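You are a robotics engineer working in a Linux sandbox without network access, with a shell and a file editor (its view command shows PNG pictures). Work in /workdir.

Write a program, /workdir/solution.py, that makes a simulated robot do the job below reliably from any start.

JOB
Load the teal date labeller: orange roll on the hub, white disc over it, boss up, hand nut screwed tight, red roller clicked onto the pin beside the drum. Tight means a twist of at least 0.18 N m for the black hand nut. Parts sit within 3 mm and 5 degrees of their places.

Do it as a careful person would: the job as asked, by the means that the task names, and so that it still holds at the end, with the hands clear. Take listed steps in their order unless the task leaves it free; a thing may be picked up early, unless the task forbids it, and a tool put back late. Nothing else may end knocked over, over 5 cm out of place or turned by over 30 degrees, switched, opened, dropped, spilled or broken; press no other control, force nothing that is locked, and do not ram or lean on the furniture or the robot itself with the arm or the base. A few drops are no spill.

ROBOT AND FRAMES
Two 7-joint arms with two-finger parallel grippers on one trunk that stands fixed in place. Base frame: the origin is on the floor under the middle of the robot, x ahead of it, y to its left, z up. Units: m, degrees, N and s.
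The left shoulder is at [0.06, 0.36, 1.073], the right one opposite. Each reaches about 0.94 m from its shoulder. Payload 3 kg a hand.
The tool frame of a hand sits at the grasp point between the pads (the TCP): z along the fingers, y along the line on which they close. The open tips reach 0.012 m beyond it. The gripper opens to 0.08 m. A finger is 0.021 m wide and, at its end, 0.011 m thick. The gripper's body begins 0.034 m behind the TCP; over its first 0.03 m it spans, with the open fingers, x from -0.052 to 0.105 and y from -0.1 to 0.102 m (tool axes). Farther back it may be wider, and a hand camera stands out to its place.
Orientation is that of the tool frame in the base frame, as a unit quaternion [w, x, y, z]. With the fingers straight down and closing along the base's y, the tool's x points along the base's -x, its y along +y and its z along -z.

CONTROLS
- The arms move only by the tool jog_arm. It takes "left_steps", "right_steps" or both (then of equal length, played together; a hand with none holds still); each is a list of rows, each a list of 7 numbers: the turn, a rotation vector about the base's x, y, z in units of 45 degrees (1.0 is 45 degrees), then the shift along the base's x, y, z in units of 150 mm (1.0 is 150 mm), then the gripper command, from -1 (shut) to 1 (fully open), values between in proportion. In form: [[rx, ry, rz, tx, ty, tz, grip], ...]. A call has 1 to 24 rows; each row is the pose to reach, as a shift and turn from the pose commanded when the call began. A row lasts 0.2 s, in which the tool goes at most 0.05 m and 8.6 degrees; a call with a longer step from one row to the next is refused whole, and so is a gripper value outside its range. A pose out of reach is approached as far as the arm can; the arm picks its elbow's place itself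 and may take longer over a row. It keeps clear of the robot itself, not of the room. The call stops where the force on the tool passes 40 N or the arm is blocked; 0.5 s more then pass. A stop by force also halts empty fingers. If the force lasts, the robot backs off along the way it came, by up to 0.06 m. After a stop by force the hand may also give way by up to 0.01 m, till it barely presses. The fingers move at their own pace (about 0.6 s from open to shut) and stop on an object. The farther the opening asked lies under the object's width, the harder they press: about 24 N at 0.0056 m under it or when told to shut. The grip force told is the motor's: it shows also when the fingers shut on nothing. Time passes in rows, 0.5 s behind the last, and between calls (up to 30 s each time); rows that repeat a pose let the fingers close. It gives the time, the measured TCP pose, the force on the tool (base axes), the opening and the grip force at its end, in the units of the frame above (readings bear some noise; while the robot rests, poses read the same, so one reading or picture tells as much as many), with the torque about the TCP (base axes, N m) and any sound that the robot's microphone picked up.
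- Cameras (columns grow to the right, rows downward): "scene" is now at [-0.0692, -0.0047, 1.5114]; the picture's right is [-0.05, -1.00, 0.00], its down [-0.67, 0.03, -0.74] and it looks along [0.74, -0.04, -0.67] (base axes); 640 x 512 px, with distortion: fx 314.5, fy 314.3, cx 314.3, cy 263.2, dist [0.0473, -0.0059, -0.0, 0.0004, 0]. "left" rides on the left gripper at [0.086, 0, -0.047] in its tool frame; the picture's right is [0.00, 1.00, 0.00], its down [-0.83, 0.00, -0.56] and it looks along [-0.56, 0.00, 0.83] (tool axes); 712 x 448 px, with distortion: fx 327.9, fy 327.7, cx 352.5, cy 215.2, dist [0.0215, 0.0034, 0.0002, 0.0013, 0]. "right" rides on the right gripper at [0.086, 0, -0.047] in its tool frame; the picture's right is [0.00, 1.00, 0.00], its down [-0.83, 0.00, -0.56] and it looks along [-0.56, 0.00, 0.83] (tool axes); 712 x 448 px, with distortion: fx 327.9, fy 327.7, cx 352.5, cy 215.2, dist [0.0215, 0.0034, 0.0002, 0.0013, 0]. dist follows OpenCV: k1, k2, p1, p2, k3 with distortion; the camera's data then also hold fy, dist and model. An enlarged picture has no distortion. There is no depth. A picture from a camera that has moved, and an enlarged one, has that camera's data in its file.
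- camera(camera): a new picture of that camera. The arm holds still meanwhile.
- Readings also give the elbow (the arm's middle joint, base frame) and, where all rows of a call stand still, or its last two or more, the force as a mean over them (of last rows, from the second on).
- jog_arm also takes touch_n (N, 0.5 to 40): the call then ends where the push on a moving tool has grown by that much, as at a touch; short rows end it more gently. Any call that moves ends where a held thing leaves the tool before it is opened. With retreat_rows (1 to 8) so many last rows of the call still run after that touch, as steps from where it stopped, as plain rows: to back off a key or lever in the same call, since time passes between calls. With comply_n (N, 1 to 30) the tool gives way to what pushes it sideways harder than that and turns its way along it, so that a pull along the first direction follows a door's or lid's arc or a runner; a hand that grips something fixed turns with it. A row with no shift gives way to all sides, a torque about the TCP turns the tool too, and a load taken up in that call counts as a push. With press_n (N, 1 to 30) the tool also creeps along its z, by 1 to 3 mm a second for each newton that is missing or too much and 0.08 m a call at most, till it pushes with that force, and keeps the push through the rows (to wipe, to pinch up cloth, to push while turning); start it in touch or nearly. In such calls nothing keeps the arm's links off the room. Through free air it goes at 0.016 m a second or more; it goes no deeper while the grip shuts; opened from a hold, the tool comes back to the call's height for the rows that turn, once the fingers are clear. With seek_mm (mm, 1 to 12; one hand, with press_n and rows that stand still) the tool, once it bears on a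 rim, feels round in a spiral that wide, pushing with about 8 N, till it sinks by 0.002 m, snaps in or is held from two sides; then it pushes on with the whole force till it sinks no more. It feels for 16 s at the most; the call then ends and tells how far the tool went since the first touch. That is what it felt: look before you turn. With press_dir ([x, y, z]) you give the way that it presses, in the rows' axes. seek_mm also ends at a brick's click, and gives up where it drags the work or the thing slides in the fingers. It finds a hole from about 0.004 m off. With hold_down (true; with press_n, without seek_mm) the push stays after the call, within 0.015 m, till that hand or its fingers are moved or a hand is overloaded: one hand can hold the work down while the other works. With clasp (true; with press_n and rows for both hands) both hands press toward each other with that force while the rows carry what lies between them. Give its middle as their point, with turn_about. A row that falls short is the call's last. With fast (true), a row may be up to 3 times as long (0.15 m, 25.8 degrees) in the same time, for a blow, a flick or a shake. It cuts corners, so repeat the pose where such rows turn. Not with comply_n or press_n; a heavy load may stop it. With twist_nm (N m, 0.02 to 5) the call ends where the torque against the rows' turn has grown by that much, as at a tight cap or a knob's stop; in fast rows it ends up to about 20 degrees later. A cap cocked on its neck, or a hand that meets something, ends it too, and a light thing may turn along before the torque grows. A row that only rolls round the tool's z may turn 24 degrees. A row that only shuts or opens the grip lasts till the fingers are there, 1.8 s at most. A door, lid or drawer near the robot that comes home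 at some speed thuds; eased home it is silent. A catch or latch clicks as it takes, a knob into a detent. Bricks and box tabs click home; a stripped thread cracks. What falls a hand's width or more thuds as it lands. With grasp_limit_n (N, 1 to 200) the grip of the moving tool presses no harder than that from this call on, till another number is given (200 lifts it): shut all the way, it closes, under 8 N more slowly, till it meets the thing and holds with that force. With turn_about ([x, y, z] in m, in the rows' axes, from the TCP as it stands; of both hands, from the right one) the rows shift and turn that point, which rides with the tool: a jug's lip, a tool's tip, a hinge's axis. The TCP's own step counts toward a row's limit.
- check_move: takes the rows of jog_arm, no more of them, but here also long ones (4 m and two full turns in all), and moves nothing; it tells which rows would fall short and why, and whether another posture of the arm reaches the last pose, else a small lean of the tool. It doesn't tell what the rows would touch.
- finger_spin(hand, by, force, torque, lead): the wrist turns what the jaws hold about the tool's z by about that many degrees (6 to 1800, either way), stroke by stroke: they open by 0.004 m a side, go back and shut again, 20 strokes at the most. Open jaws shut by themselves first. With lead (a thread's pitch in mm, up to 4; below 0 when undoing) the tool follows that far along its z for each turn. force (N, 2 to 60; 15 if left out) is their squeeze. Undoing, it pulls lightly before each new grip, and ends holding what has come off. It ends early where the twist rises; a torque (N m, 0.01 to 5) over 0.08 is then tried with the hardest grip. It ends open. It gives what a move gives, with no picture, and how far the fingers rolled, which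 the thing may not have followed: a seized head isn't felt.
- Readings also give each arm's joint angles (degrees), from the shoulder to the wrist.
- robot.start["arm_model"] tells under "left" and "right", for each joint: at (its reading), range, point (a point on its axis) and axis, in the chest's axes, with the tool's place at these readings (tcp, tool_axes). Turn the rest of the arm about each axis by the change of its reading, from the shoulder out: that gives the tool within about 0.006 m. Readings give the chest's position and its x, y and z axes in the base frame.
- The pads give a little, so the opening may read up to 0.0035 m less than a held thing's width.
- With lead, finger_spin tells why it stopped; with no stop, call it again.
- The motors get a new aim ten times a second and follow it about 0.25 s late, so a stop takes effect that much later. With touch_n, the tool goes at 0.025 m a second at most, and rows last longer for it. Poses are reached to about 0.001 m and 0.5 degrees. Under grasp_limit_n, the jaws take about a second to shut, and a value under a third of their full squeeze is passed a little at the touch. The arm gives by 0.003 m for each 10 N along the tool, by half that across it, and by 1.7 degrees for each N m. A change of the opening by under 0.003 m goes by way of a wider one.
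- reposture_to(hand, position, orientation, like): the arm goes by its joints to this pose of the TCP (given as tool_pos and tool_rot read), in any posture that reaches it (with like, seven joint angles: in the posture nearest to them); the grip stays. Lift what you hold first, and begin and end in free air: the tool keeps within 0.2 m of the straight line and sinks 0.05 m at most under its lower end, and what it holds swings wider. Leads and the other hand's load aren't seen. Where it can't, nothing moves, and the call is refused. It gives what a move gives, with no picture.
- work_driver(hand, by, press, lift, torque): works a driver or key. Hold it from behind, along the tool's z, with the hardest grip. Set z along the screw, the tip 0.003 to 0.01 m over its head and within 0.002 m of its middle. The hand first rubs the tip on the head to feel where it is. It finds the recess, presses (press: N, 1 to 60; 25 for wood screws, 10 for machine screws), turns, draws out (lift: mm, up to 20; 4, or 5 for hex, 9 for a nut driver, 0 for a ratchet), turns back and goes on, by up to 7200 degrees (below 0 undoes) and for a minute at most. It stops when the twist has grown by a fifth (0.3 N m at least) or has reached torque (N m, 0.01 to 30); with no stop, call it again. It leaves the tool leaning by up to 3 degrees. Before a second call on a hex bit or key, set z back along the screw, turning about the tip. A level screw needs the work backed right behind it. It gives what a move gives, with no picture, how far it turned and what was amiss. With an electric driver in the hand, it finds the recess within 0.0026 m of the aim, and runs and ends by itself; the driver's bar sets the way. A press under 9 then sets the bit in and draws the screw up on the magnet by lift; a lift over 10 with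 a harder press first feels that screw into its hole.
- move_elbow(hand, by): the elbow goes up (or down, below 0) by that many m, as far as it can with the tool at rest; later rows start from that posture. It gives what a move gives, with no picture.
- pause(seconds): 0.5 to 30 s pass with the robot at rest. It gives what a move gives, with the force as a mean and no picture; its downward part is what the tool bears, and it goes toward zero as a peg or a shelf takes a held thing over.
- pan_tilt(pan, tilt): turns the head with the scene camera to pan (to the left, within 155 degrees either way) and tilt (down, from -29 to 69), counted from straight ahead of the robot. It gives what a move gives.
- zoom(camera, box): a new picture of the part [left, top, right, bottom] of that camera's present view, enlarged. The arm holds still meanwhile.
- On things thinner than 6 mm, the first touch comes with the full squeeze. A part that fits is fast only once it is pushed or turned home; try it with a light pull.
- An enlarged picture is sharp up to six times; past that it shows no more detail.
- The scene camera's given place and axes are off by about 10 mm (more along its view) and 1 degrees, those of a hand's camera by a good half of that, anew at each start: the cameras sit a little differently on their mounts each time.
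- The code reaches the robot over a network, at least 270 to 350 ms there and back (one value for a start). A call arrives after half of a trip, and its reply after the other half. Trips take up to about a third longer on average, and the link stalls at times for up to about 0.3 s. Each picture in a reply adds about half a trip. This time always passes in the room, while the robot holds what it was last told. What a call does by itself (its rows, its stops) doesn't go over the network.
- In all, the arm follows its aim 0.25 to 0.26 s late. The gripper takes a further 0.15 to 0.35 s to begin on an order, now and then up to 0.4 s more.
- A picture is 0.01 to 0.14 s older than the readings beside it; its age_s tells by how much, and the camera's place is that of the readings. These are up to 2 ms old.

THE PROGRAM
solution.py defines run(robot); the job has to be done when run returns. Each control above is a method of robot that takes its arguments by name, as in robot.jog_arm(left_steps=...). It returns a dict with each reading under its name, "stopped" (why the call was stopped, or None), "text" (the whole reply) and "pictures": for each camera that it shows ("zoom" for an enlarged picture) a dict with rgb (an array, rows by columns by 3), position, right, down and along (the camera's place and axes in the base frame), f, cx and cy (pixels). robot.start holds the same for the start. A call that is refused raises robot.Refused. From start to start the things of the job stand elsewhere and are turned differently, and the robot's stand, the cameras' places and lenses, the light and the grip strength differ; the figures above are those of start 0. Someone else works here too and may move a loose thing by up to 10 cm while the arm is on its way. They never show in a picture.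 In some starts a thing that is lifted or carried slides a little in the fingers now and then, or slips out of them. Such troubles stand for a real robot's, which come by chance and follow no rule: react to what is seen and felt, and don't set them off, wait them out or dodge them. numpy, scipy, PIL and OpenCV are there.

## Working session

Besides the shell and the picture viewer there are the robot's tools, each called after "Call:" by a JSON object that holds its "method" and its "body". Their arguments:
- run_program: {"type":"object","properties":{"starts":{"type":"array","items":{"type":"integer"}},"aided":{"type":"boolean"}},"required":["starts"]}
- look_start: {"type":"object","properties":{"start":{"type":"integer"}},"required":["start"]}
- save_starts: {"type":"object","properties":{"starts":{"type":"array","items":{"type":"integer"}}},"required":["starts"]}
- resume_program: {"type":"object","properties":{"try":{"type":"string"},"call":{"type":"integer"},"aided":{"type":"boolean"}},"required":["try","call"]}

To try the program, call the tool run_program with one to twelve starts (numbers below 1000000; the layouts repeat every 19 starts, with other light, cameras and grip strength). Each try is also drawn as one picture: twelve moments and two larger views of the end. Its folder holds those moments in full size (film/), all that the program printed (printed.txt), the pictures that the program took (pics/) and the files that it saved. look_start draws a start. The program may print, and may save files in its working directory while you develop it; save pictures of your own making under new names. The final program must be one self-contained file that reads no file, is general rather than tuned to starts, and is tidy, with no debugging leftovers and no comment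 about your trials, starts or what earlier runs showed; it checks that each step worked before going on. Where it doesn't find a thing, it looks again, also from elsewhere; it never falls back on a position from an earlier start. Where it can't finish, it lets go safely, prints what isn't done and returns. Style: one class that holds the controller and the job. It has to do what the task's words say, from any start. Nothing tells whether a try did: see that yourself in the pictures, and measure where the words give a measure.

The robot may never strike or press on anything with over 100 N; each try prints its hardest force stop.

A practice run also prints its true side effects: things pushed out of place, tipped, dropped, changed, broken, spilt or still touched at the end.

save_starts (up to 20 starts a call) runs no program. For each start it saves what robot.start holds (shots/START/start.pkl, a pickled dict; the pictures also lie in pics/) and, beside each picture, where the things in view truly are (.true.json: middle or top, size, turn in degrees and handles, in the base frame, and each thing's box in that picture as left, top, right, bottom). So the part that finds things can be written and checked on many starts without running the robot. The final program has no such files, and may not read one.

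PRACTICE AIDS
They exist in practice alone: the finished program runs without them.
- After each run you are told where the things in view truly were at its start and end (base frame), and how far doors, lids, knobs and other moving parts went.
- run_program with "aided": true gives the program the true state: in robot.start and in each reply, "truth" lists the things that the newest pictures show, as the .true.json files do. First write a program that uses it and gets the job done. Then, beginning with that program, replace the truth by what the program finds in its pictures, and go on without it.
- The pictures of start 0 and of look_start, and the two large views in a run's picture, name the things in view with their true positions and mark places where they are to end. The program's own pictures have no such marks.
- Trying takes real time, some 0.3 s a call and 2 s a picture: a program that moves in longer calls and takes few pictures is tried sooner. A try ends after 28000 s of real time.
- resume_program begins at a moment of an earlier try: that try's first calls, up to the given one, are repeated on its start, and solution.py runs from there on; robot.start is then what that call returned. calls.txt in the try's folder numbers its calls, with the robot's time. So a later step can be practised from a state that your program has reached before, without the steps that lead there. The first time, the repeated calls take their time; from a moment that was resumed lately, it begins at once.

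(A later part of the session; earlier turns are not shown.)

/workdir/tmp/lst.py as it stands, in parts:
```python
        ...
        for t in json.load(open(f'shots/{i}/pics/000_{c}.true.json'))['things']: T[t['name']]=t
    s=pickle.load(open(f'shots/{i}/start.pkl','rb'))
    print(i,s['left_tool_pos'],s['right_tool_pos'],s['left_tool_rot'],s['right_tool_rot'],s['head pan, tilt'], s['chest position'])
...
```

View /workdir/runs/002_start3/pics/000_right.png

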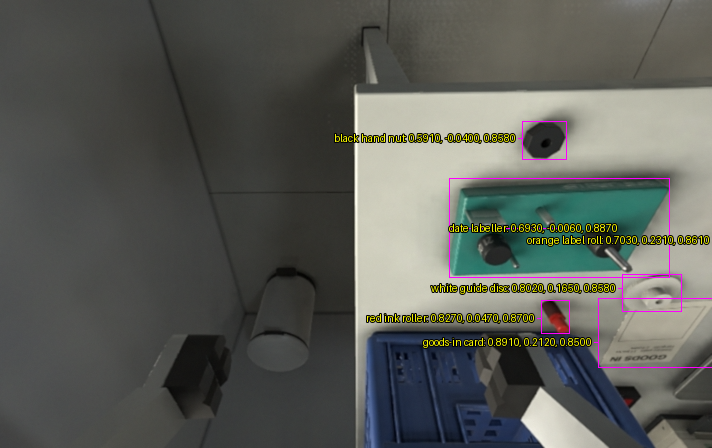

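View /workdir/runs/002_start3/pics/000_left.png

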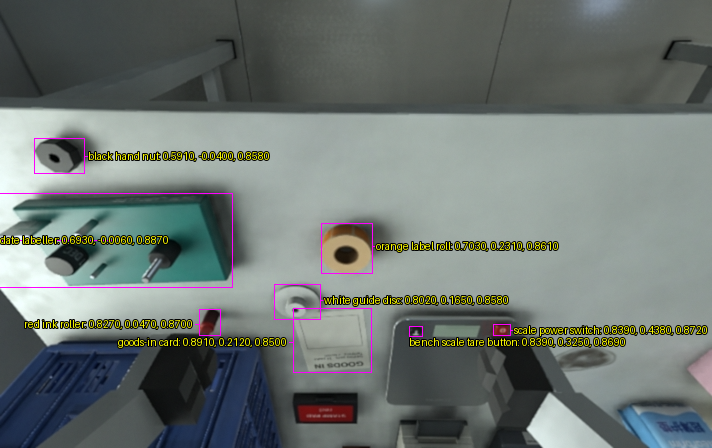

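```bash
cd /workdir; cat > tmp/base.py <<'E'
import numpy as np, cv2, pickle, time
from scipy.spatial.transform import Rotation as Rot
np.set_printoptions(precision=4, suppress=True, linewidth=200)
DOWN = Rot.from_quat([0,1,0,0])
def quat(q): return Rot.from_quat([q[1],q[2],q[3],q[0]])
def down(yaw, tilt=0.0):
    return Rot.from_euler('z',yaw,degrees=True)*DOWN*Rot.from_euler('y',tilt,degrees=True)
class B:
    def __init__(s, robot):
        s.r=robot; s.last=robot.start; s.log=[]
        s.cmd={h:(np.array(s.last[h+'_tool_pos']),quat(s.last[h+'_tool_rot'])) for h in ('left','right')}
        s.grip={h:(1.0 if s.last[h+'_finger_gap']>0.07 else -1.0) for h in ('left','right')}
        s.truth={}
        s.take(s.last)
    def take(s,r):
        if 'left_tool_pos' in r: s.last=r
        for t in r.get('truth',[]) or []: s.truth[t['name']]=t
        return r
    def pose(s,h): return np.array(s.last[h+'_tool_pos']),quat(s.last[h+'_tool_rot'])
    def move(s,h,p=None,R=None,grip=None,step=0.04,hold=0,**kw):
        p0,R0=s.cmd[h]
        p=p0 if p is None else np.array(p,float); R=R0 if R is None else R
        if grip is not None: s.grip[h]=grip
        d=p-p0; w=(R*R0.inv()).as_rotvec(degrees=True)
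        n=max(1,int(np.ceil(max(np.linalg.norm(d)/step,np.linalg.norm(w)/8))))
        done=0
        while done<n:
            k=min(24-hold,n-done)
            rows=[list(w*i/n/45)+list(d*i/n/0.15)+[s.grip[h]] for i in range(1,k+1)]
            done+=k
            if done==n: rows+= [rows[-1]]*hold
            r=s.take(s.r.jog_arm(**{h+'_steps':[[float(x) for x in q] for q in rows]},**kw))
            if r['stopped']: break
        s.cmd[h]=s.pose(h) if (r['stopped'] or 'press_n' in kw) else (p,R)
        q,Q=s.pose(h)
        print('move',h,'t',r['time'],'err',(q-p)*1000,(Q*R.inv()).as_rotvec(degrees=True),'F',r[h+'_force'],'T',r[h+'_wrist_torque'],'gap',r[h+'_finger_gap'],r[h+'_grip_force'],'stopped',r['stopped'],list(r.get('pictures',{})))
        return r
    def shot(s,h,tag=''):
        r=s.take(s.r.camera(camera=h)); s.log.append((tag,h,r)); return r['pictures'][h]
    def zoom(s,h,pic,P,half,tag=''):
        v=np.array(P)-pic['position']; z=v@pic['along']
        u=pic['cx']+pic['f']*(v@pic['right'])/z; w=pic['cy']+pic['f']*(v@pic['down'])/z
        a=pic['f']*half/z
        box=[int(u-a),int(w-a),int(u+a),int(w+a)]
        H,W=pic['rgb'].shape[:2]
        box=[max(0,box[0]),max(0,box[1]),min(W,box[2]),min(H,box[3])]
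        r=s.take(s.r.zoom(camera=h,box=box)); s.log.append((tag,h,r)); z=r['pictures']['zoom']
        print('zoom',tag,box,z['rgb'].shape,{k:v for k,v in z.items() if k!='rgb'})
        return z
    def view(s,h,P,yaw,tilt=0,dist=0.2):
        R=down(yaw,tilt)
        p=np.array(P)-R.apply(np.array([0.086,0,-0.047])+dist*np.array([-0.5627,0,0.8267]))
        return s.move(h,p,R,hold=2)
    def save(s): pickle.dump(s.log,open('log.pkl','wb'))
E
cat > tmp/e1.py <<'E'
def run(robot):
    import os; print(os.getcwd(), os.listdir('.'))
    b=B(robot)
    print(b.truth)
    L=np.array(b.truth['date labeller']['centre'])
    b.move('left',[0.45,0.42,1.2])
    for yaw,tilt,d in ((0,0,0.27),(60,0,0.27),(-60,0,0.27),(0,25,0.3),(30,-20,0.3)):
        r=b.view('right',L,yaw,tilt,d)
        print(r['text'])
        p=b.shot('right')
        b.zoom('right',p,L,0.11)
        y=np.radians(b.truth['date labeller']['yaw']); e=np.array([np.cos(y),np.sin(y),0])
        b.zoom('right',p,L+0.045*e,0.055)
        b.zoom('right',p,L-0.045*e+[0,0,0.01],0.05)
    for n in ('black hand nut','red ink roller'):
        P=np.array(b.truth[n]['centre'])
        b.view('right',P,0,0,0.22)
        p=b.shot('right'); b.zoom('right',p,P,0.035)
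    b.move('right',[0.45,-0.35,1.2])
    for n in ('white guide disc','orange label roll'):
        P=np.array(b.truth[n]['centre'])
        b.view('left',P,0,0,0.22)
        p=b.shot('left'); b.zoom('left',p,P,0.04)
    b.save()
E
cat tmp/base.py tmp/e1.py > solution.py
```

```text
(no output)
```

Call:
{"method": "run_program", "body": {"starts": [0], "aided": true}}

```text
start 0: the program ran to its end; ended at 46 s after 39 calls; force stops 0; side effects: none; picture: runs/003_start0/film.png
truly, at the start (base frame, m): date labeller middle [0.634, -0.038, 0.887], turned 14.0 degrees; orange label roll middle [0.583, 0.153, 0.861], turned 45.0 degrees; white guide disc middle [0.704, 0.151, 0.858], turned -52.0 degrees; black hand nut middle [0.658, -0.21, 0.858], turned 68.0 degrees; red ink roller middle [0.721, -0.152, 0.87], turned -10.0 degrees; bench scale tare button middle [0.789, 0.275, 0.869], slid to -0.0 (shut 0.0, open 0.002)
truly, at the end (base frame, m): date labeller middle [0.634, -0.038, 0.887], turned 14.0 degrees; orange label roll middle [0.583, 0.153, 0.861], turned 45.0 degrees; white guide disc middle [0.704, 0.151, 0.858], turned -52.0 degrees; black hand nut middle [0.658, -0.21, 0.858], turned 68.0 degrees; red ink roller middle [0.721, -0.152, 0.87], turned -10.0 degrees; bench scale tare button middle [0.789, 0.275, 0.869], slid to -0.0 (shut 0.0, open 0.002); goods-in card middle [0.855, 0.145, 0.85], turned -87.0 degrees; scale power switch middle [0.789, 0.388, 0.872], turned to -9.0 degrees (shut -9.0, open 9.0); bench scale middle [0.875, 0.33, 0.859], turned -90.0 degrees
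truly, parts that move: bench scale tare button slides from 0 (shut) to 2 (open) mm: -0 at the start, -0 to -0 on the way, -0 at the end; scale power switch turns from -9 (shut) to 9 (open) degrees: -9 at the start, -9 to -9 on the way, -9 at the end; ink pad lid turns from 0 (shut) to 175 (open) degrees: -0 at the start, -0 to -0 on the way, -0 at the end
ht': array([-0.5025,  0.8646,  0.0002]), 'down': array([0.5053, 0.2935, 0.8115]), 'along': array([ 0.7016,  0.4079, -0.5844]), 'f': 614.9, 'cx': 358.1, 'cy': 228.6, 'age_s': 0.09}
zoom  [285, 184, 393, 292] (449, 712, 3) {'position': array([ 0.4242, -0.1591,  1.0632]), 'right': array([-0.5024,  0.8646,  0.0002]), 'down': array([0.5053, 0.2935, 0.8115]), 'along': array([ 0.7016,  0.4079, -0.5844]), 'f': 1363.6, 'cx': 412.2, 'cy': 129.6, 'age_s': 0.102}
zoom  [304, 128, 430, 254] (449, 712, 3) {'position': array([ 0.4242, -0.1591,  1.0632]), 'right': array([-0.5024,  0.8646,  0.0002]), 'down': array([0.5053, 0.2934, 0.8115]), 'along': array([ 0.7016,  0.4079, -0.5843]), 'f': 1169.2, 'cx': 304.4, 'cy': 310.5, 'age_s': 0.086}
move right t 31.5 err [-0.506 -0.6   -1.174] [ 0.1146 -0.2292  0.    ] F [-0.5, -0.3, 0.9] T [0.01, -0.01, -0.02] gap 0.0801 0.1 stopped None []
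zoom  [298, 162, 403, 267] (449, 712, 3) {'position': array([ 0.5342, -0.2095,  1.0384]), 'right': array([-0.0021,  1.    ,  0.0016]), 'down': array([0.8247, 0.0008, 0.5656]), 'along': array([ 0.5656,  0.0026, -0.8247]), 'f': 1402.3, 'cx': 364.6, 'cy': 227.5, 'age_s': 0.086}
move right t 34.5 err [-0.206 -1.1   -0.774] [ 0.     -0.1146  0.    ] F [0.3, -1.1, 0.0] T [-0.04, 0.01, 0.0] gap 0.0801 0.1 stopped None []
zoom  [299, 162, 404, 266] (449, 712, 3) {'position': array([ 0.5977, -0.1519,  1.0513]), 'right': array([-0.0013,  1.    ,  0.0003]), 'down': array([0.8259, 0.0009, 0.5638]), 'along': array([ 0.5638,  0.0009, -0.8259]), 'f': 1415.7, 'cx': 360.4, 'cy': 229.6, 'age_s': 0.083}
move right t 38.5 err [0.7 0.1 0.1] [ 0.1146 -0.3438  0.    ] F [0.0, -0.6, -1.2] T [-0.03, 0.0, 0.01] gap 0.0801 0.1 stopped None []
move left t 42.0 err [ 0.194  0.2   -1.174] [0. 0. 0.] F [-0.6, 0.7, -0.1] T [0.0, 0.0, 0.0] gap 0.0799 0.1 stopped None []
zoom  [289, 155, 409, 275] (449, 712, 3) {'position': array([0.5805, 0.1529, 1.0394]), 'right': array([-0.0017,  1.    ,  0.0004]), 'down': array([0.8269, 0.0012, 0.5623]), 'along': array([ 0.5623,  0.0013, -0.8269]), 'f': 1226.4, 'cx': 369.1, 'cy': 225.2, 'age_s': 0.103}
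move left t 45.2 err [ 0.494  0.8   -1.674] [0. 0. 0.] F [-0.1, -1.0, -0.2] T [0.0, 0.0, 0.0] gap 0.0799 0.1 stopped None []
zoom  [287, 154, 408, 274] (449, 712, 3) {'position': array([0.4605, 0.1557, 1.0418]), 'right': array([-0.0019,  1.    ,  0.0006]), 'down': array([0.8268, 0.0012, 0.5623]), 'along': array([ 0.5623,  0.0015, -0.8268]), 'f': 1226.4, 'cx': 374.7, 'cy': 228.9, 'age_s': 0.103}
```

```bash
cd /workdir; ls -R runs/003_start0; head -c 7000 runs/003_start0/printed.txt; cat runs/003_start0/calls.txt | head -20
```

```text
runs/003_start0:
calls.txt
film
film.png
log.pkl
pics
printed.txt
solution.py

runs/003_start0/film:
00_0s.png
01_5s.png
02_5s.png
03_11s.png
04_17s.png
05_22s.png
06_22s.png
07_28s.png
08_35s.png
09_42s.png
10_42s.png
11_46s.png

runs/003_start0/pics:
000_left.json
000_left.png
000_right.json
000_right.png
000_scene.json
000_scene.png
003_right.json
003_right.png
005_zoom.json
005_zoom.png
006_zoom.json
006_zoom.png
007_zoom.json
007_zoom.png
009_right.json
009_right.png
011_zoom.json
011_zoom.png
012_zoom.json
012_zoom.png
013_zoom.json
013_zoom.png
016_right.json
016_right.png
017_zoom.json
017_zoom.png
018_zoom.json
018_zoom.png
019_zoom.json
019_zoom.png
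022_right.json
022_right.png
023_zoom.json
023_zoom.png
024_zoom.json
024_zoom.png
025_zoom.json
025_zoom.png
027_right.json
027_right.png
029_zoom.json
029_zoom.png
030_zoom.json
030_zoom.png
031_zoom.json
031_zoom.png
033_right.json
033_right.png
034_zoom.json
034_zoom.png
037_right.json
037_right.png
038_zoom.json
038_zoom.png
042_left.json
042_left.png
043_zoom.json
043_zoom.png
045_left.json
045_left.png
046_zoom.json
046_zoom.png
/workdir/runs/003_start0 ['.link', 'solution.py', 'printed.txt', 'pics']
{'date labeller': {'name': 'date labeller', 'centre': [0.634, -0.038, 0.887], 'size': [0.19, 0.11, 0.074], 'yaw': 14.0, 'tilt': 0, 'foot_top_z': [0.85, 0.924]}, 'orange label roll': {'name': 'orange label roll', 'centre': [0.583, 0.153, 0.861], 'size': [0.056, 0.056, 0.022], 'yaw': 45.0, 'tilt': 0, 'foot_top_z': [0.85, 0.872]}, 'white guide disc': {'name': 'white guide disc', 'centre': [0.704, 0.151, 0.858], 'size': [0.062, 0.062, 0.016], 'yaw': -52.0, 'tilt': 0, 'foot_top_z': [0.85, 0.866]}, 'black hand nut': {'name': 'black hand nut', 'centre': [0.658, -0.21, 0.858], 'size': [0.032, 0.032, 0.017], 'yaw': 68.0, 'tilt': 0, 'foot_top_z': [0.85, 0.867]}, 'red ink roller': {'name': 'red ink roller', 'centre': [0.721, -0.152, 0.87], 'size': [0.019, 0.019, 0.04], 'yaw': -10.0, 'tilt': 0, 'foot_top_z': [0.85, 0.89]}, 'bench scale tare button': {'name': 'bench scale tare button', 'centre': [0.789, 0.275, 0.869], 'handles': [[0.789, 0.275, 0.871]], 'moves': 'slides', 'axis': [0.0, 0.0, -1.0], 'now': -0.0, 'shut_open': [0.0, 0.002]}}
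move left t 1.9 err [-1.5  0.3 -0.9] [-0.2292 -0.1146  0.    ] F [-0.3, -0.6, -0.9] T [0.02, 0.03, 0.02] gap 0.0799 0.0 stopped None []
move right t 4.7 err [ 0.529 -1.     0.291] [0. 0. 0.] F [-0.4, -0.2, 0.3] T [0.03, -0.04, 0.02] gap 0.0801 0.0 stopped None []
time: 4.7
left_tool_pos: [0.4485, 0.4206, 1.1986]
left_tool_rot: [0.0, 0.0, 1.0, 0.0]
left_force: [0.2, -0.1, 0.4]
left_mean force: [-0.18, 0.0, 0.0]
left_wrist_torque: [0.0, -0.01, -0.02]
left_finger_gap: 0.0799
left_grip_force: 0.1
left_joint angles: [1.0, -30.5, -7.7, 129.6, -4.0, 80.7, -5.0]
left_elbow: [-0.0312, 0.3738, 1.3853]
right_tool_pos: [0.5686, -0.039, 1.0635]
right_tool_rot: [0.0, 0.0, 1.0, 0.0]
right_force: [-0.4, -0.2, 0.3]
right_mean force: [-0.14, 0.27, -0.23]
right_wrist_torque: [0.03, -0.04, 0.02]
right_finger_gap: 0.0801
right_grip_force: 0.0
right_joint angles: [17.5, 9.9, 15.6, 107.4, -3.0, 63.1, 34.3]
right_elbow: [0.1804, -0.299, 1.3701]
right joints allow a turn about the tool's z of: [80.0, -270.0]
chest position: [0.0001, 0.0003, 1.073]
chest axes: [[1.0, 0.0001, 0.0], [-0.0001, 1.0, -0.0001], [0.0, 0.0001, 1.0]]
head pan, tilt: [-2.9, 41.9]
zoom  [218, 79, 485, 346] (449, 712, 3) {'position': array([ 0.4834, -0.0379,  1.111 ]), 'right': array([-0.0017,  1.    ,  0.0006]), 'down': array([0.8268, 0.0011, 0.5626]), 'along': array([ 0.5625,  0.0016, -0.8268]), 'f': 553.2, 'cx': 357.9, 'cy': 229.0, 'age_s': 0.081}
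zoom  [302, 192, 425, 314] (449, 712, 3) {'position': array([ 0.4834, -0.0379,  1.111 ]), 'right': array([-0.0017,  1.    ,  0.0006]), 'down': array([0.8268, 0.0011, 0.5626]), 'along': array([ 0.5625,  0.0016, -0.8268]), 'f': 1208.1, 'cx': 315.7, 'cy': 85.5, 'age_s': 0.079}
zoom  [267, 101, 405, 240] (449, 712, 3) {'position': array([ 0.4834, -0.0379,  1.111 ]), 'right': array([-0.0017,  1.    ,  0.0006]), 'down': array([0.8268, 0.0011, 0.5626]), 'along': array([ 0.5625,  0.0016, -0.8268]), 'f': 1060.5, 'cx': 409.3, 'cy': 368.6, 'age_s': 0.097}
move right t 10.1 err [-0.3355  0.1962 -0.209 ] [ 0.0153 -0.2557  0.1006] F [0.1, -0.1, 0.0] T [0.01, 0.0, 0.01] gap 0.0801 0.0 stopped None []
time: 10.1
left_tool_pos: [0.4485, 0.4202, 1.1986]
left_tool_rot: [0.0, 0.0, 1.0, 0.0]
left_force: [-0.1, 0.3, -1.6]
left_mean force: [0.3, -0.17, 0.13]
left_wrist_torque: [0.01, 0.02, 0.01]
left_finger_gap: 0.0799
left_grip_force: 0.0
left_joint angles: [1.0, -30.5, -7.7, 129.6, -3.9, 80.7, -5.0]
left_elbow: [-0.0312, 0.3738, 1.3853]
right_tool_pos: [0.6007, -0.0949, 1.063]
right_tool_rot: [0.002, -0.501, 0.866, -0.001]
right_force: [0.1, -0.1, 0.0]
right_mean force: [0.18, -0.07, -0.33]
right_wrist_torque: [0.01, 0.0, 0.01]
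right_finger_gap: 0.0801
right_grip_force: 0.0
right_joint angles: [9.9, 9.9, 17.2, 107.5, -3.4, 62.8, -31.7]
right_elbow: [0.1863, -0.3112, 1.3709]
right joints allow a turn about the tool's z of: [150.0, -180.0]
chest position: [0.0, 0.0002, 1.073]
chest axes: [[1.0, 0.0, 0.0], [0.0, 1.0, 0.0], [0.0, 0.0, 1.0]]
head pan, tilt: [-2.9, 41.9]
zoom  [218, 78, 485, 346] (449, 712, 3) {'position': array([ 0.558 , -0.1681,  1.1102]), 'right': array([-0.8671,  0.4982, -0.0029]), 'down': array([0.4096, 0.7161, 0.5652]), 'along': array([ 0.2837,  0.4889, -0.8249]), 'f': 551.1, 'cx': 357.9, 'cy': 229.8, 'age_s': 0.102}
zoom  [252, 179, 377, 305] (449, 712, 3) {'position': array([ 0.558 , -0.1681,  1.1102]), 'right': array([-0.8671,  0.4982, -0.0029]), 'down': array([0.4096, 0.7161, 0.5652]), 'along': array([ 0.2837,  0.4889, -0.8249]), 'f': 1169.2, 'cx': 491.2, 'cy': 129.2, 'age_s': 0.087}
zoom  [328, 118, 462, 252] (449, 712, 3) {'position': array([ 0.558 , -0.1681,  1.1102]), 'right': array([-0.8671,  0.4982, -0.0029]), 'down': array([0.4096, 0.7161, 0.5652]), 'along': array([ 0.2837,  0.4889, -0.8249]), 'f': 1099.2, 'cx': 214.1, 'cy': 325.5, 'age_s': 0.104}
move right t 16.7 err [-0.5355  0.4038 -0.209 ] [ 0.0573  0.0992 -0.0015] F [-0.1, -0.2, 0.9] T [-0.01, -0.02, 0.01] gap 0.0801 0.0 stopped None []
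time: 16.7
left_tool_pos: [0.4485, 0.4204, 1.1986]
left_tool_rot: [0.0, 0.0, 1.0, 0.0]
left_force: [0.2, -1.0, 0.1]
left_mean force: [-0.12, 0.16, 0.2]
left_wrist_torque: [-0.01, -0.01, 0.01]
left_finger_gap: 0.0799
left_grip_force: 0.1
left_joint angles: [1.0, -30.5, -7.7, 129.6, -3.9, 80.7, -5.0]
left_elbow: [-0.0312, 0.3738, 1.3853]
right_tool_pos: [0.6005, 0.0195, 1.063]
right_tool_rot: [-0.001, 0.5, 0.866, 0.0]
right_force: [-0.1, -0.2, 0.9]
right_mean force: [-0.1, 0.27, 0.04]
right_wrist_torque: [-0.01, -0.02, 0.01]
right_finger_gap: 0.0801
right_grip_force: 0.0
right_joint angles: [27.8, 20.3, 8.5, 92.4, -3.1, 67.5, 97.0]
right_elbow: [0.2206, -0.2616, 1.3458]
right joints allow a turn about the tool's z of: [20.0, -330.0]
chest position: [0.0, 0.0002, 1.073]
chest axes: [[1.0, 0.0, 0.0], [0.0, 1.0, 0.0], [0.0, 0.0, 1.0]]
head pan, tilt: [-2.9, 41.9]
zoom  [217, 83, 483, 349] (449, 712, 3) {'position': array([0.5584, 0.095 , 1.1108]), 'right': array([0.8652, 0.5015, 0.0008]), 'down': array([ 0.4148, -0.7164,  0.561 ]), 'along': array([ 0.282 , -0.4851, -0.8278]), 'f': 555.2, 'cx': 360.5, 'cy': 223.0, 'age_s': 0.096}
zoom  [336, 163, 466, 293] (449, 712, 3) {'position': array([0.5584, 0.095 , 1.1107]), 'right': array([0.8652, 0.5014, 0.0008]), 'down': array([ 0.4148, -0.7164,  0.561 ]), 'along': array([ 0.2819, -0.4851, -0.8277]), 'f': 1132.7, 'cx': 189.1, 'cy': 180.2, 'age_s': 0.107}
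zoom  [231, 146, 359, 274] (449, 712, 3) {'position': array([0.5584, 0.095 , 1.1107]), 'right': array([0.8652, 0.5014, 0.0008]), 'down': array([ 0.4148, -0.7164,  0.561 ]), 'along': array([ 0.2819, -0.4851, -0.8277]), 'f': 1151.1, 'cx': 557.3, 'cy': 242.7, 'age_s': 0.098}
move right t 22.1 err [1.2009 0.6    0.0261] [ 0.1119 -0.0419 -0.0248] F [0.2, 0.2, 0.2] T [-0.01, 0.0, 0.01] gap 0.0801 0.0 stopped None []
time: 22.1
left_tool_pos: [0.4484, 0.4203, 1.1987]
left_tool_rot: [0.0, 0.0, 1.0, 0.0]
left_1 1.9 s jog_arm
2 4.7 s jog_arm
3 5.1 s camera
4 5.7 s zoom
5 6.5 s zoom
6 7.1 s zoom
7 10.1 s jog_arm
8 10.5 s camera
9 11.1 s zoom
10 11.6 s zoom
11 12.2 s zoom
12 16.7 s jog_arm
13 17.1 s camera
14 17.7 s zoom
15 18.2 s zoom
16 18.8 s zoom
17 22.1 s jog_arm
18 22.4 s camera
19 22.9 s zoom
20 23.6 s zoom
```

View /workdir/runs/003_start0/film.png

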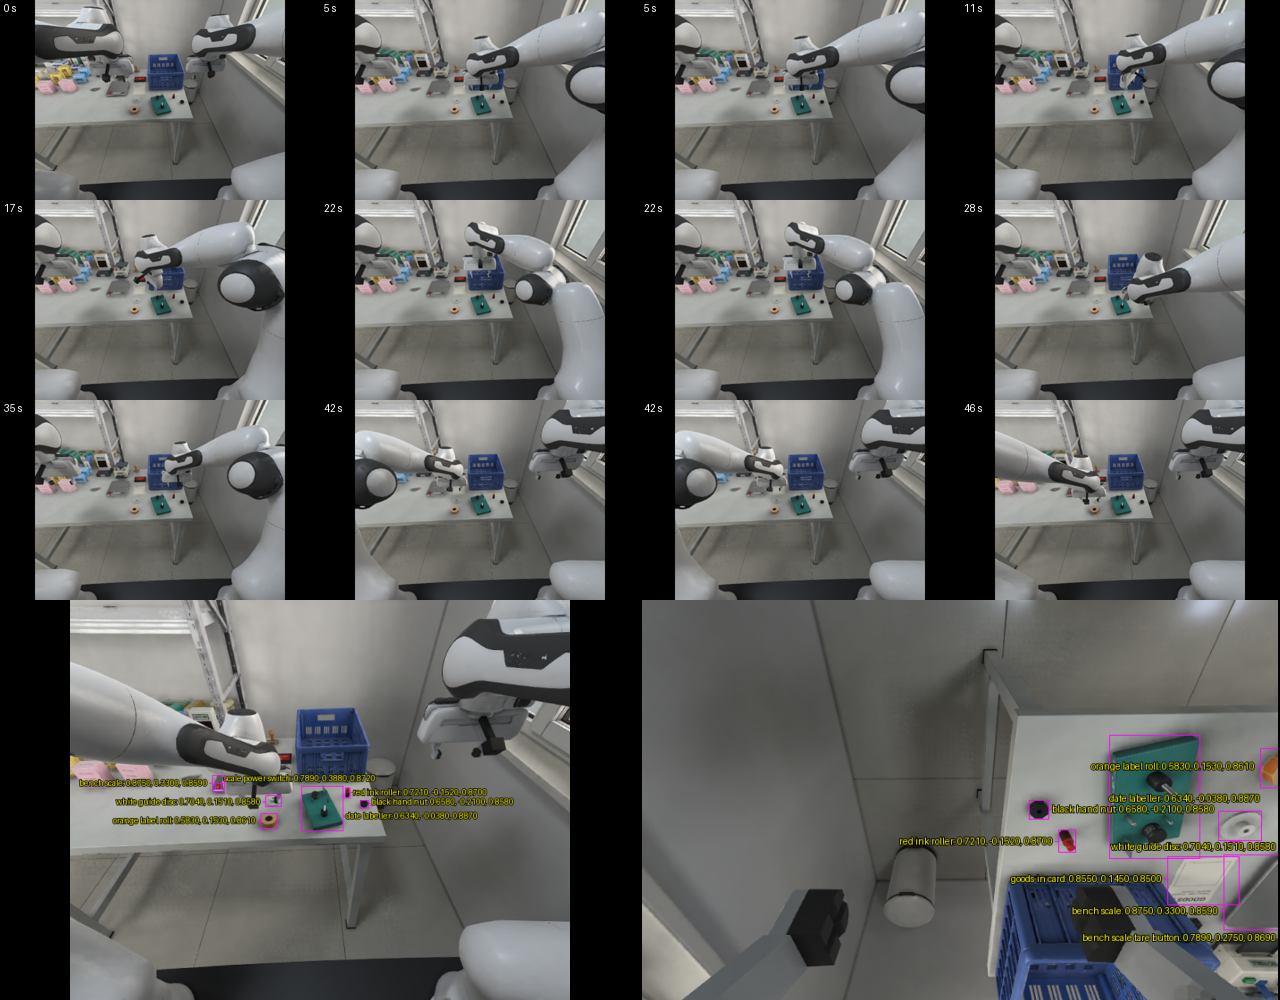

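```bash
cd /workdir; cat > tmp/mm.py <<'E'
import cv2,numpy as np,sys,glob
# mm.py out cols scale files...
out,cols,sc=sys.argv[1],int(sys.argv[2]),float(sys.argv[3]); fs=sys.argv[4:]
ims=[]
for f in fs:
    im=cv2.imread(f); im=cv2.resize(im,None,fx=sc,fy=sc,interpolation=cv2.INTER_AREA if sc<1 else cv2.INTER_CUBIC)
    lab=f.split('/')[-1][:-4]
    if f.startswith('runs/'): lab=f.split('/')[1]+' '+lab
    cv2.putText(im,lab,(3,14),0,0.45,(0,255,255),1); ims.append(im)
H=max(i.shape[0] for i in ims); W=max(i.shape[1] for i in ims)
rows=-(-len(ims)//cols); M=np.zeros((rows*H,cols*W,3),np.uint8)
for k,im in enumerate(ims): M[k//cols*H:k//cols*H+im.shape[0],k%cols*W:k%cols*W+im.shape[1]]=im
cv2.imwrite(out,M)
E
P=runs/003_start0/pics; python3 tmp/mm.py tmp/m.png 2 1 $P/005_zoom.png $P/006_zoom.png $P/012_zoom.png $P/018_zoom.png $P/019_zoom.png $P/030_zoom.png; python3 tmp/mm.py tmp/m2.png 2 1 $P/034_zoom.png $P/038_zoom.png $P/043_zoom.png $P/046_zoom.png $P/031_zoom.png $P/024_zoom.png
```

```text
(no output)
```

View /workdir/tmp/m.png

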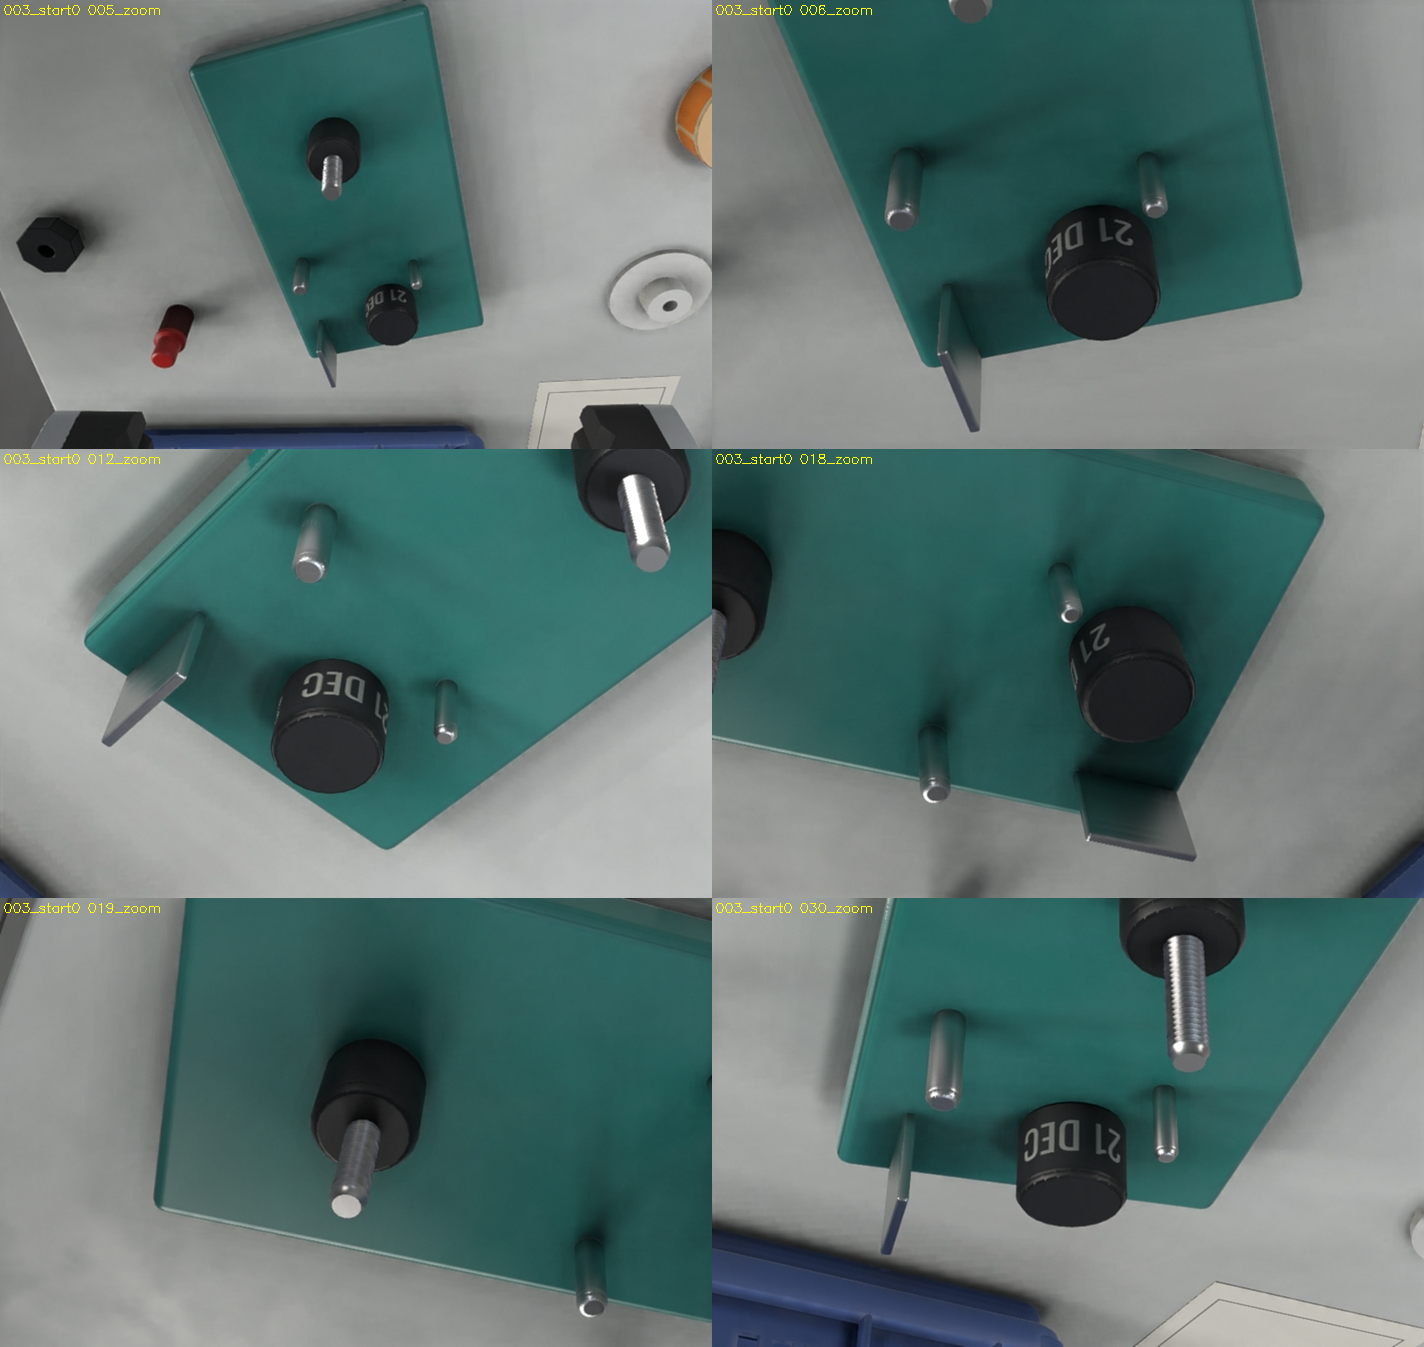

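View /workdir/tmp/m2.png

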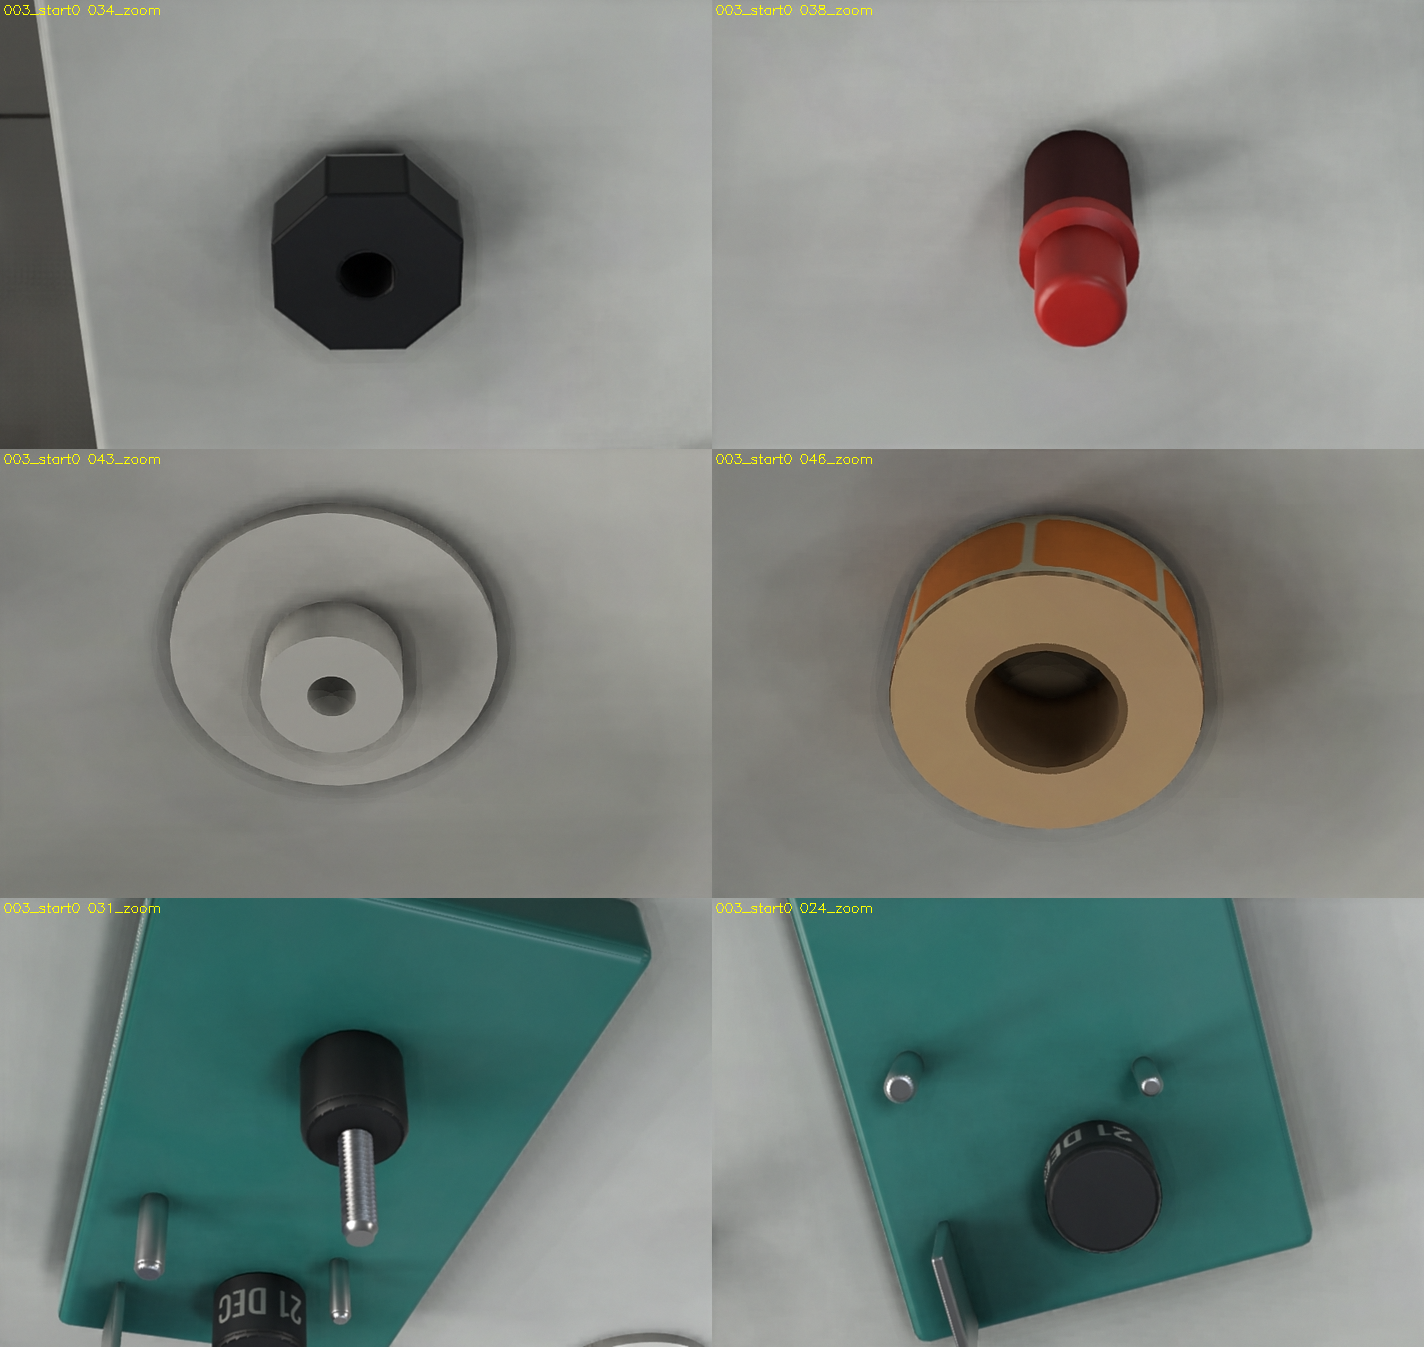

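```bash
cd /workdir; cat > tmp/a1.py <<'E'
import sys; sys.path.insert(0,'tmp')
from base import *
log=pickle.load(open('runs/003_start0/log.pkl','rb'))
for tag,h,r in log:
    k=list(r['pictures'])[0]; p=r['pictures'][k]
    P=np.array(r[h+'_tool_pos']); R=quat(r[h+'_tool_rot'])
    C=np.stack([p['right'],p['down'],p['along']],1)
    print(h,k,P,R.inv().apply(p['position']-P)*1000,(R.inv()*Rot.from_matrix(C)).as_euler('xyz',degrees=True))
print(log[0][2].keys()); print(log[1][2]['text'])
print(repr(log[1][2]['pictures']['zoom']['position'][0]))
for i in range(19):
    r=pickle.load(open(f'shots/{i}/start.pkl','rb'))
    o=[]
    for h in ('left','right'):
        p=r['pictures'][h];P=np.array(r[h+'_tool_pos']); R=quat(r[h+'_tool_rot'])
        C=np.stack([p['right'],p['down'],p['along']],1)
        o+=[R.inv().apply(p['position']-P)*1000,(R.inv()*Rot.from_matrix(C)).as_euler('xyz',degrees=True), (np.array(r['arm_model'][h]['tcp'])+r['chest position']-P)*1000]
    print(i,*[x.round(2) for x in o],p['dist'],p['cx'],p['cy'])
E
python3 tmp/a1.py
```

```text
Traceback (most recent call last):
  File "/workdir/tmp/a1.py", line 6, in <module>
    P=np.array(r[h+'_tool_pos']); R=quat(r[h+'_tool_rot'])
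               ~^^^^^^^^^^^^^^^
KeyError: 'right_tool_pos'
```

```bash
cd /workdir; cat > tmp/a1.py <<'E'
import sys; sys.path.insert(0,'tmp')
from base import *
log=pickle.load(open('runs/003_start0/log.pkl','rb'))
print(log[0][2].keys()); print(log[0][2]['text']);print(log[1][2].keys()); print(log[1][2]['text'])
print(repr(log[1][2]['pictures']['zoom']['position'][0]))
for i in range(19):
    r=pickle.load(open(f'shots/{i}/start.pkl','rb'))
    o=[]
    for h in ('left','right'):
        p=r['pictures'][h];P=np.array(r[h+'_tool_pos']); R=quat(r[h+'_tool_rot'])
        C=np.stack([p['right'],p['down'],p['along']],1)
        o+=[R.inv().apply(p['position']-P)*1000,(R.inv()*Rot.from_matrix(C)).as_euler('xyz',degrees=True), (np.array(r['arm_model'][h]['tcp'])+r['chest position']-P)*1000]
    print(i,*[x.round(2) for x in o])
E
python3 tmp/a1.py; grep -E "right_tool_(pos|rot)|^zoom" runs/003_start0/printed.txt | cut -c1-220 | head -24
```

```text
dict_keys(['stopped', 'text', 'taken', 'truth', 'pictures'])
taken
dict_keys(['stopped', 'text', '1.69 times; it has an f, cx and cy of its own', 'truth', 'pictures'])
1.69 times; it has an f, cx and cy of its own
np.float64(0.4834)
0 [ 85.    1.9 -47.8] [-34.21   0.01  89.91] [0.2 0.3 0. ] [ 85.2   1.  -47.1] [-34.24   0.02  89.93] [0.1 0.  0. ]
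1 [ 87.   -0.3 -47.6] [-34.2    0.02  90.  ] [-0.2  0.4  0.2] [ 86.6  -0.1 -47.4] [-34.19  -0.01  90.  ] [0.  0.2 0.1]
2 [ 84.4   0.1 -47.4] [-34.19   0.02  89.96] [-0.1  0.3  0. ] [ 84.8  -0.2 -47.3] [-34.17   0.03  89.96] [-0.1  0.2  0.3]
3 [ 84.1  -0.1 -47.3] [-34.22   0.05  90.04] [-0.1 -0.1 -0.2] [ 84.4  -0.2 -47.2] [-34.2    0.05  90.04] [ 0.   0.  -0.2]
4 [ 86.7  -0.9 -47.7] [-34.23  -0.04  89.92] [ 0.   0.2 -0.1] [ 86.9  -0.8 -47.7] [-34.21  -0.05  89.92] [0.1 0.1 0.1]
5 [ 86.9  -0.8 -47.8] [-34.25  -0.    90.06] [-0.3  0.2 -0.2] [ 87.5  -1.  -46.5] [-34.25  -0.    90.05] [ 0.   0.  -0.3]
6 [ 86.2  -1.7 -47.7] [-34.27   0.04  90.06] [-0.1 -0.3  0.1] [ 86.3  -1.  -47.4] [-34.28   0.04  90.06] [ 0.  -0.1 -0.1]
7 [ 85.8  -1.6 -47.7] [-34.32   0.05  90.02] [0.2 0.1 0.1] [ 85.9  -1.  -47.3] [-34.33   0.05  90.01] [0.2 0.3 0.1]
8 [ 84.5   1.  -47.5] [-34.22  -0.03  90.  ] [-0.2  0.1 -0. ] [ 84.3   0.5 -47.2] [-34.23  -0.03  89.99] [0.1 0.  0.1]
9 [ 87.3  -0.3 -47.5] [-34.26  -0.08  90.07] [ 0.2  0.  -0.1] [ 86.6   0.2 -47.4] [-34.24  -0.08  90.09] [ 0.   0.  -0.1]
10 [ 85.3   1.6 -47.5] [-34.22  -0.04  89.9 ] [ 0.2  0.2 -0.1] [ 85.4   1.1 -47.4] [-34.22  -0.03  89.89] [ 0.   0.2 -0. ]
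11 [ 84.1   0.9 -47.5] [-34.24  -0.02  89.96] [ 0.2  0.1 -0.3] [ 84.8   0.  -47.4] [-34.21  -0.03  89.97] [ 0.1 -0.2 -0.4]
12 [ 84.9   0.9 -47.7] [-34.25   0.    90.03] [-0.2  0.   0. ] [ 85.1   0.9 -46.8] [-34.26   0.01  90.  ] [-0.2  0.3 -0.2]
13 [ 83.   -1.3 -42.2] [-34.23   0.    90.02] [-0.   0.1  0. ] [ 86.5  -0.8 -47.3] [-34.22   0.    90.04] [0.3 0.  0.1]
14 [ 87.2   0.  -47.6] [-34.21   0.06  90.06] [-0.1  0.2 -0.1] [ 86.9   0.2 -47.2] [-34.22   0.04  90.05] [ 0.1  0.1 -0. ]
15 [ 85.5   0.9 -47.4] [-34.17   0.01  89.99] [ 0.  -0.1  0.1] [ 85.5   0.9 -47.2] [-34.16   0.02  89.99] [0. 0. 0.]
16 [ 84.9   1.3 -47.7] [-34.19   0.06  89.92] [-0.1 -0.1 -0. ] [ 84.8   0.8 -47.2] [-34.22   0.07  89.91] [ 0.1 -0.1  0. ]
17 [ 85.1   1.4 -47.5] [-34.17  -0.1   89.98] [ 0.   0.1 -0.1] [ 85.2   0.9 -47.2] [-34.18  -0.12  89.97] [0. 0. 0.]
18 [ 86.4   0.9 -47.5] [-34.23   0.08  89.99] [-0.1 -0.2 -0.1] [ 86.    0.9 -47.4] [-34.22   0.07  89.99] [-0.2 -0.1 -0.1]
right_tool_pos: [0.5686, -0.039, 1.0635]
right_tool_rot: [0.0, 0.0, 1.0, 0.0]
zoom  [218, 79, 485, 346] (449, 712, 3) {'position': array([ 0.4834, -0.0379,  1.111 ]), 'right': array([-0.0017,  1.    ,  0.0006]), 'down': array([0.8268, 0.0011, 0.5626]), 'along': array([ 0.5625,  0.0016, -0.8268]), 
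zoom  [302, 192, 425, 314] (449, 712, 3) {'position': array([ 0.4834, -0.0379,  1.111 ]), 'right': array([-0.0017,  1.    ,  0.0006]), 'down': array([0.8268, 0.0011, 0.5626]), 'along': array([ 0.5625,  0.0016, -0.8268]),
zoom  [267, 101, 405, 240] (449, 712, 3) {'position': array([ 0.4834, -0.0379,  1.111 ]), 'right': array([-0.0017,  1.    ,  0.0006]), 'down': array([0.8268, 0.0011, 0.5626]), 'along': array([ 0.5625,  0.0016, -0.8268]),
right_tool_pos: [0.6007, -0.0949, 1.063]
right_tool_rot: [0.002, -0.501, 0.866, -0.001]
zoom  [218, 78, 485, 346] (449, 712, 3) {'position': array([ 0.558 , -0.1681,  1.1102]), 'right': array([-0.8671,  0.4982, -0.0029]), 'down': array([0.4096, 0.7161, 0.5652]), 'along': array([ 0.2837,  0.4889, -0.8249]), 
zoom  [252, 179, 377, 305] (449, 712, 3) {'position': array([ 0.558 , -0.1681,  1.1102]), 'right': array([-0.8671,  0.4982, -0.0029]), 'down': array([0.4096, 0.7161, 0.5652]), 'along': array([ 0.2837,  0.4889, -0.8249]),
zoom  [328, 118, 462, 252] (449, 712, 3) {'position': array([ 0.558 , -0.1681,  1.1102]), 'right': array([-0.8671,  0.4982, -0.0029]), 'down': array([0.4096, 0.7161, 0.5652]), 'along': array([ 0.2837,  0.4889, -0.8249]),
right_tool_pos: [0.6005, 0.0195, 1.063]
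right_tool_rot: [-0.001, 0.5, 0.866, 0.0]
zoom  [217, 83, 483, 349] (449, 712, 3) {'position': array([0.5584, 0.095 , 1.1108]), 'right': array([0.8652, 0.5015, 0.0008]), 'down': array([ 0.4148, -0.7164,  0.561 ]), 'along': array([ 0.282 , -0.4851, -0.8278]), 'f'
zoom  [336, 163, 466, 293] (449, 712, 3) {'position': array([0.5584, 0.095 , 1.1107]), 'right': array([0.8652, 0.5014, 0.0008]), 'down': array([ 0.4148, -0.7164,  0.561 ]), 'along': array([ 0.2819, -0.4851, -0.8277]), 'f
zoom  [231, 146, 359, 274] (449, 712, 3) {'position': array([0.5584, 0.095 , 1.1107]), 'right': array([0.8652, 0.5014, 0.0008]), 'down': array([ 0.4148, -0.7164,  0.561 ]), 'along': array([ 0.2819, -0.4851, -0.8277]), 'f
right_tool_pos: [0.6451, -0.0374, 1.1042]
right_tool_rot: [-0.216, 0.0, 0.976, 0.001]
zoom  [229, 92, 470, 333] (449, 712, 3) {'position': array([ 0.5879, -0.0359,  1.1829]), 'right': array([-0.0001,  1.    ,  0.0018]), 'down': array([ 0.9869, -0.0002,  0.1611]), 'along': array([ 0.1611,  0.0019, -0.9869]
zoom  [302, 200, 420, 317] (449, 712, 3) {'position': array([ 0.5879, -0.0359,  1.183 ]), 'right': array([-0.0001,  1.    ,  0.0018]), 'down': array([ 0.9869, -0.0002,  0.1611]), 'along': array([ 0.1611,  0.0019, -0.9869
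zoom  [278, 106, 394, 222] (449, 712, 3) {'position': array([ 0.5878, -0.0359,  1.183 ]), 'right': array([-0.0001,  1.    ,  0.0018]), 'down': array([ 0.9869, -0.0002,  0.1611]), 'along': array([ 0.1611,  0.0019, -0.9869
right_tool_pos: [0.5076, -0.1123, 1.0481]
right_tool_rot: [0.169, -0.256, 0.951, 0.045]
zoom  [231, 93, 472, 333] (449, 712, 3) {'position': array([ 0.4242, -0.1591,  1.0632]), 'right': array([-0.5025,  0.8646,  0.0002]), 'down': array([0.5053, 0.2935, 0.8115]), 'along': array([ 0.7016,  0.4079, -0.5844]), 
zoom  [285, 184, 393, 292] (449, 712, 3) {'position': array([ 0.4242, -0.1591,  1.0632]), 'right': array([-0.5024,  0.8646,  0.0002]), 'down': array([0.5053, 0.2935, 0.8115]), 'along': array([ 0.7016,  0.4079, -0.5844]),
```

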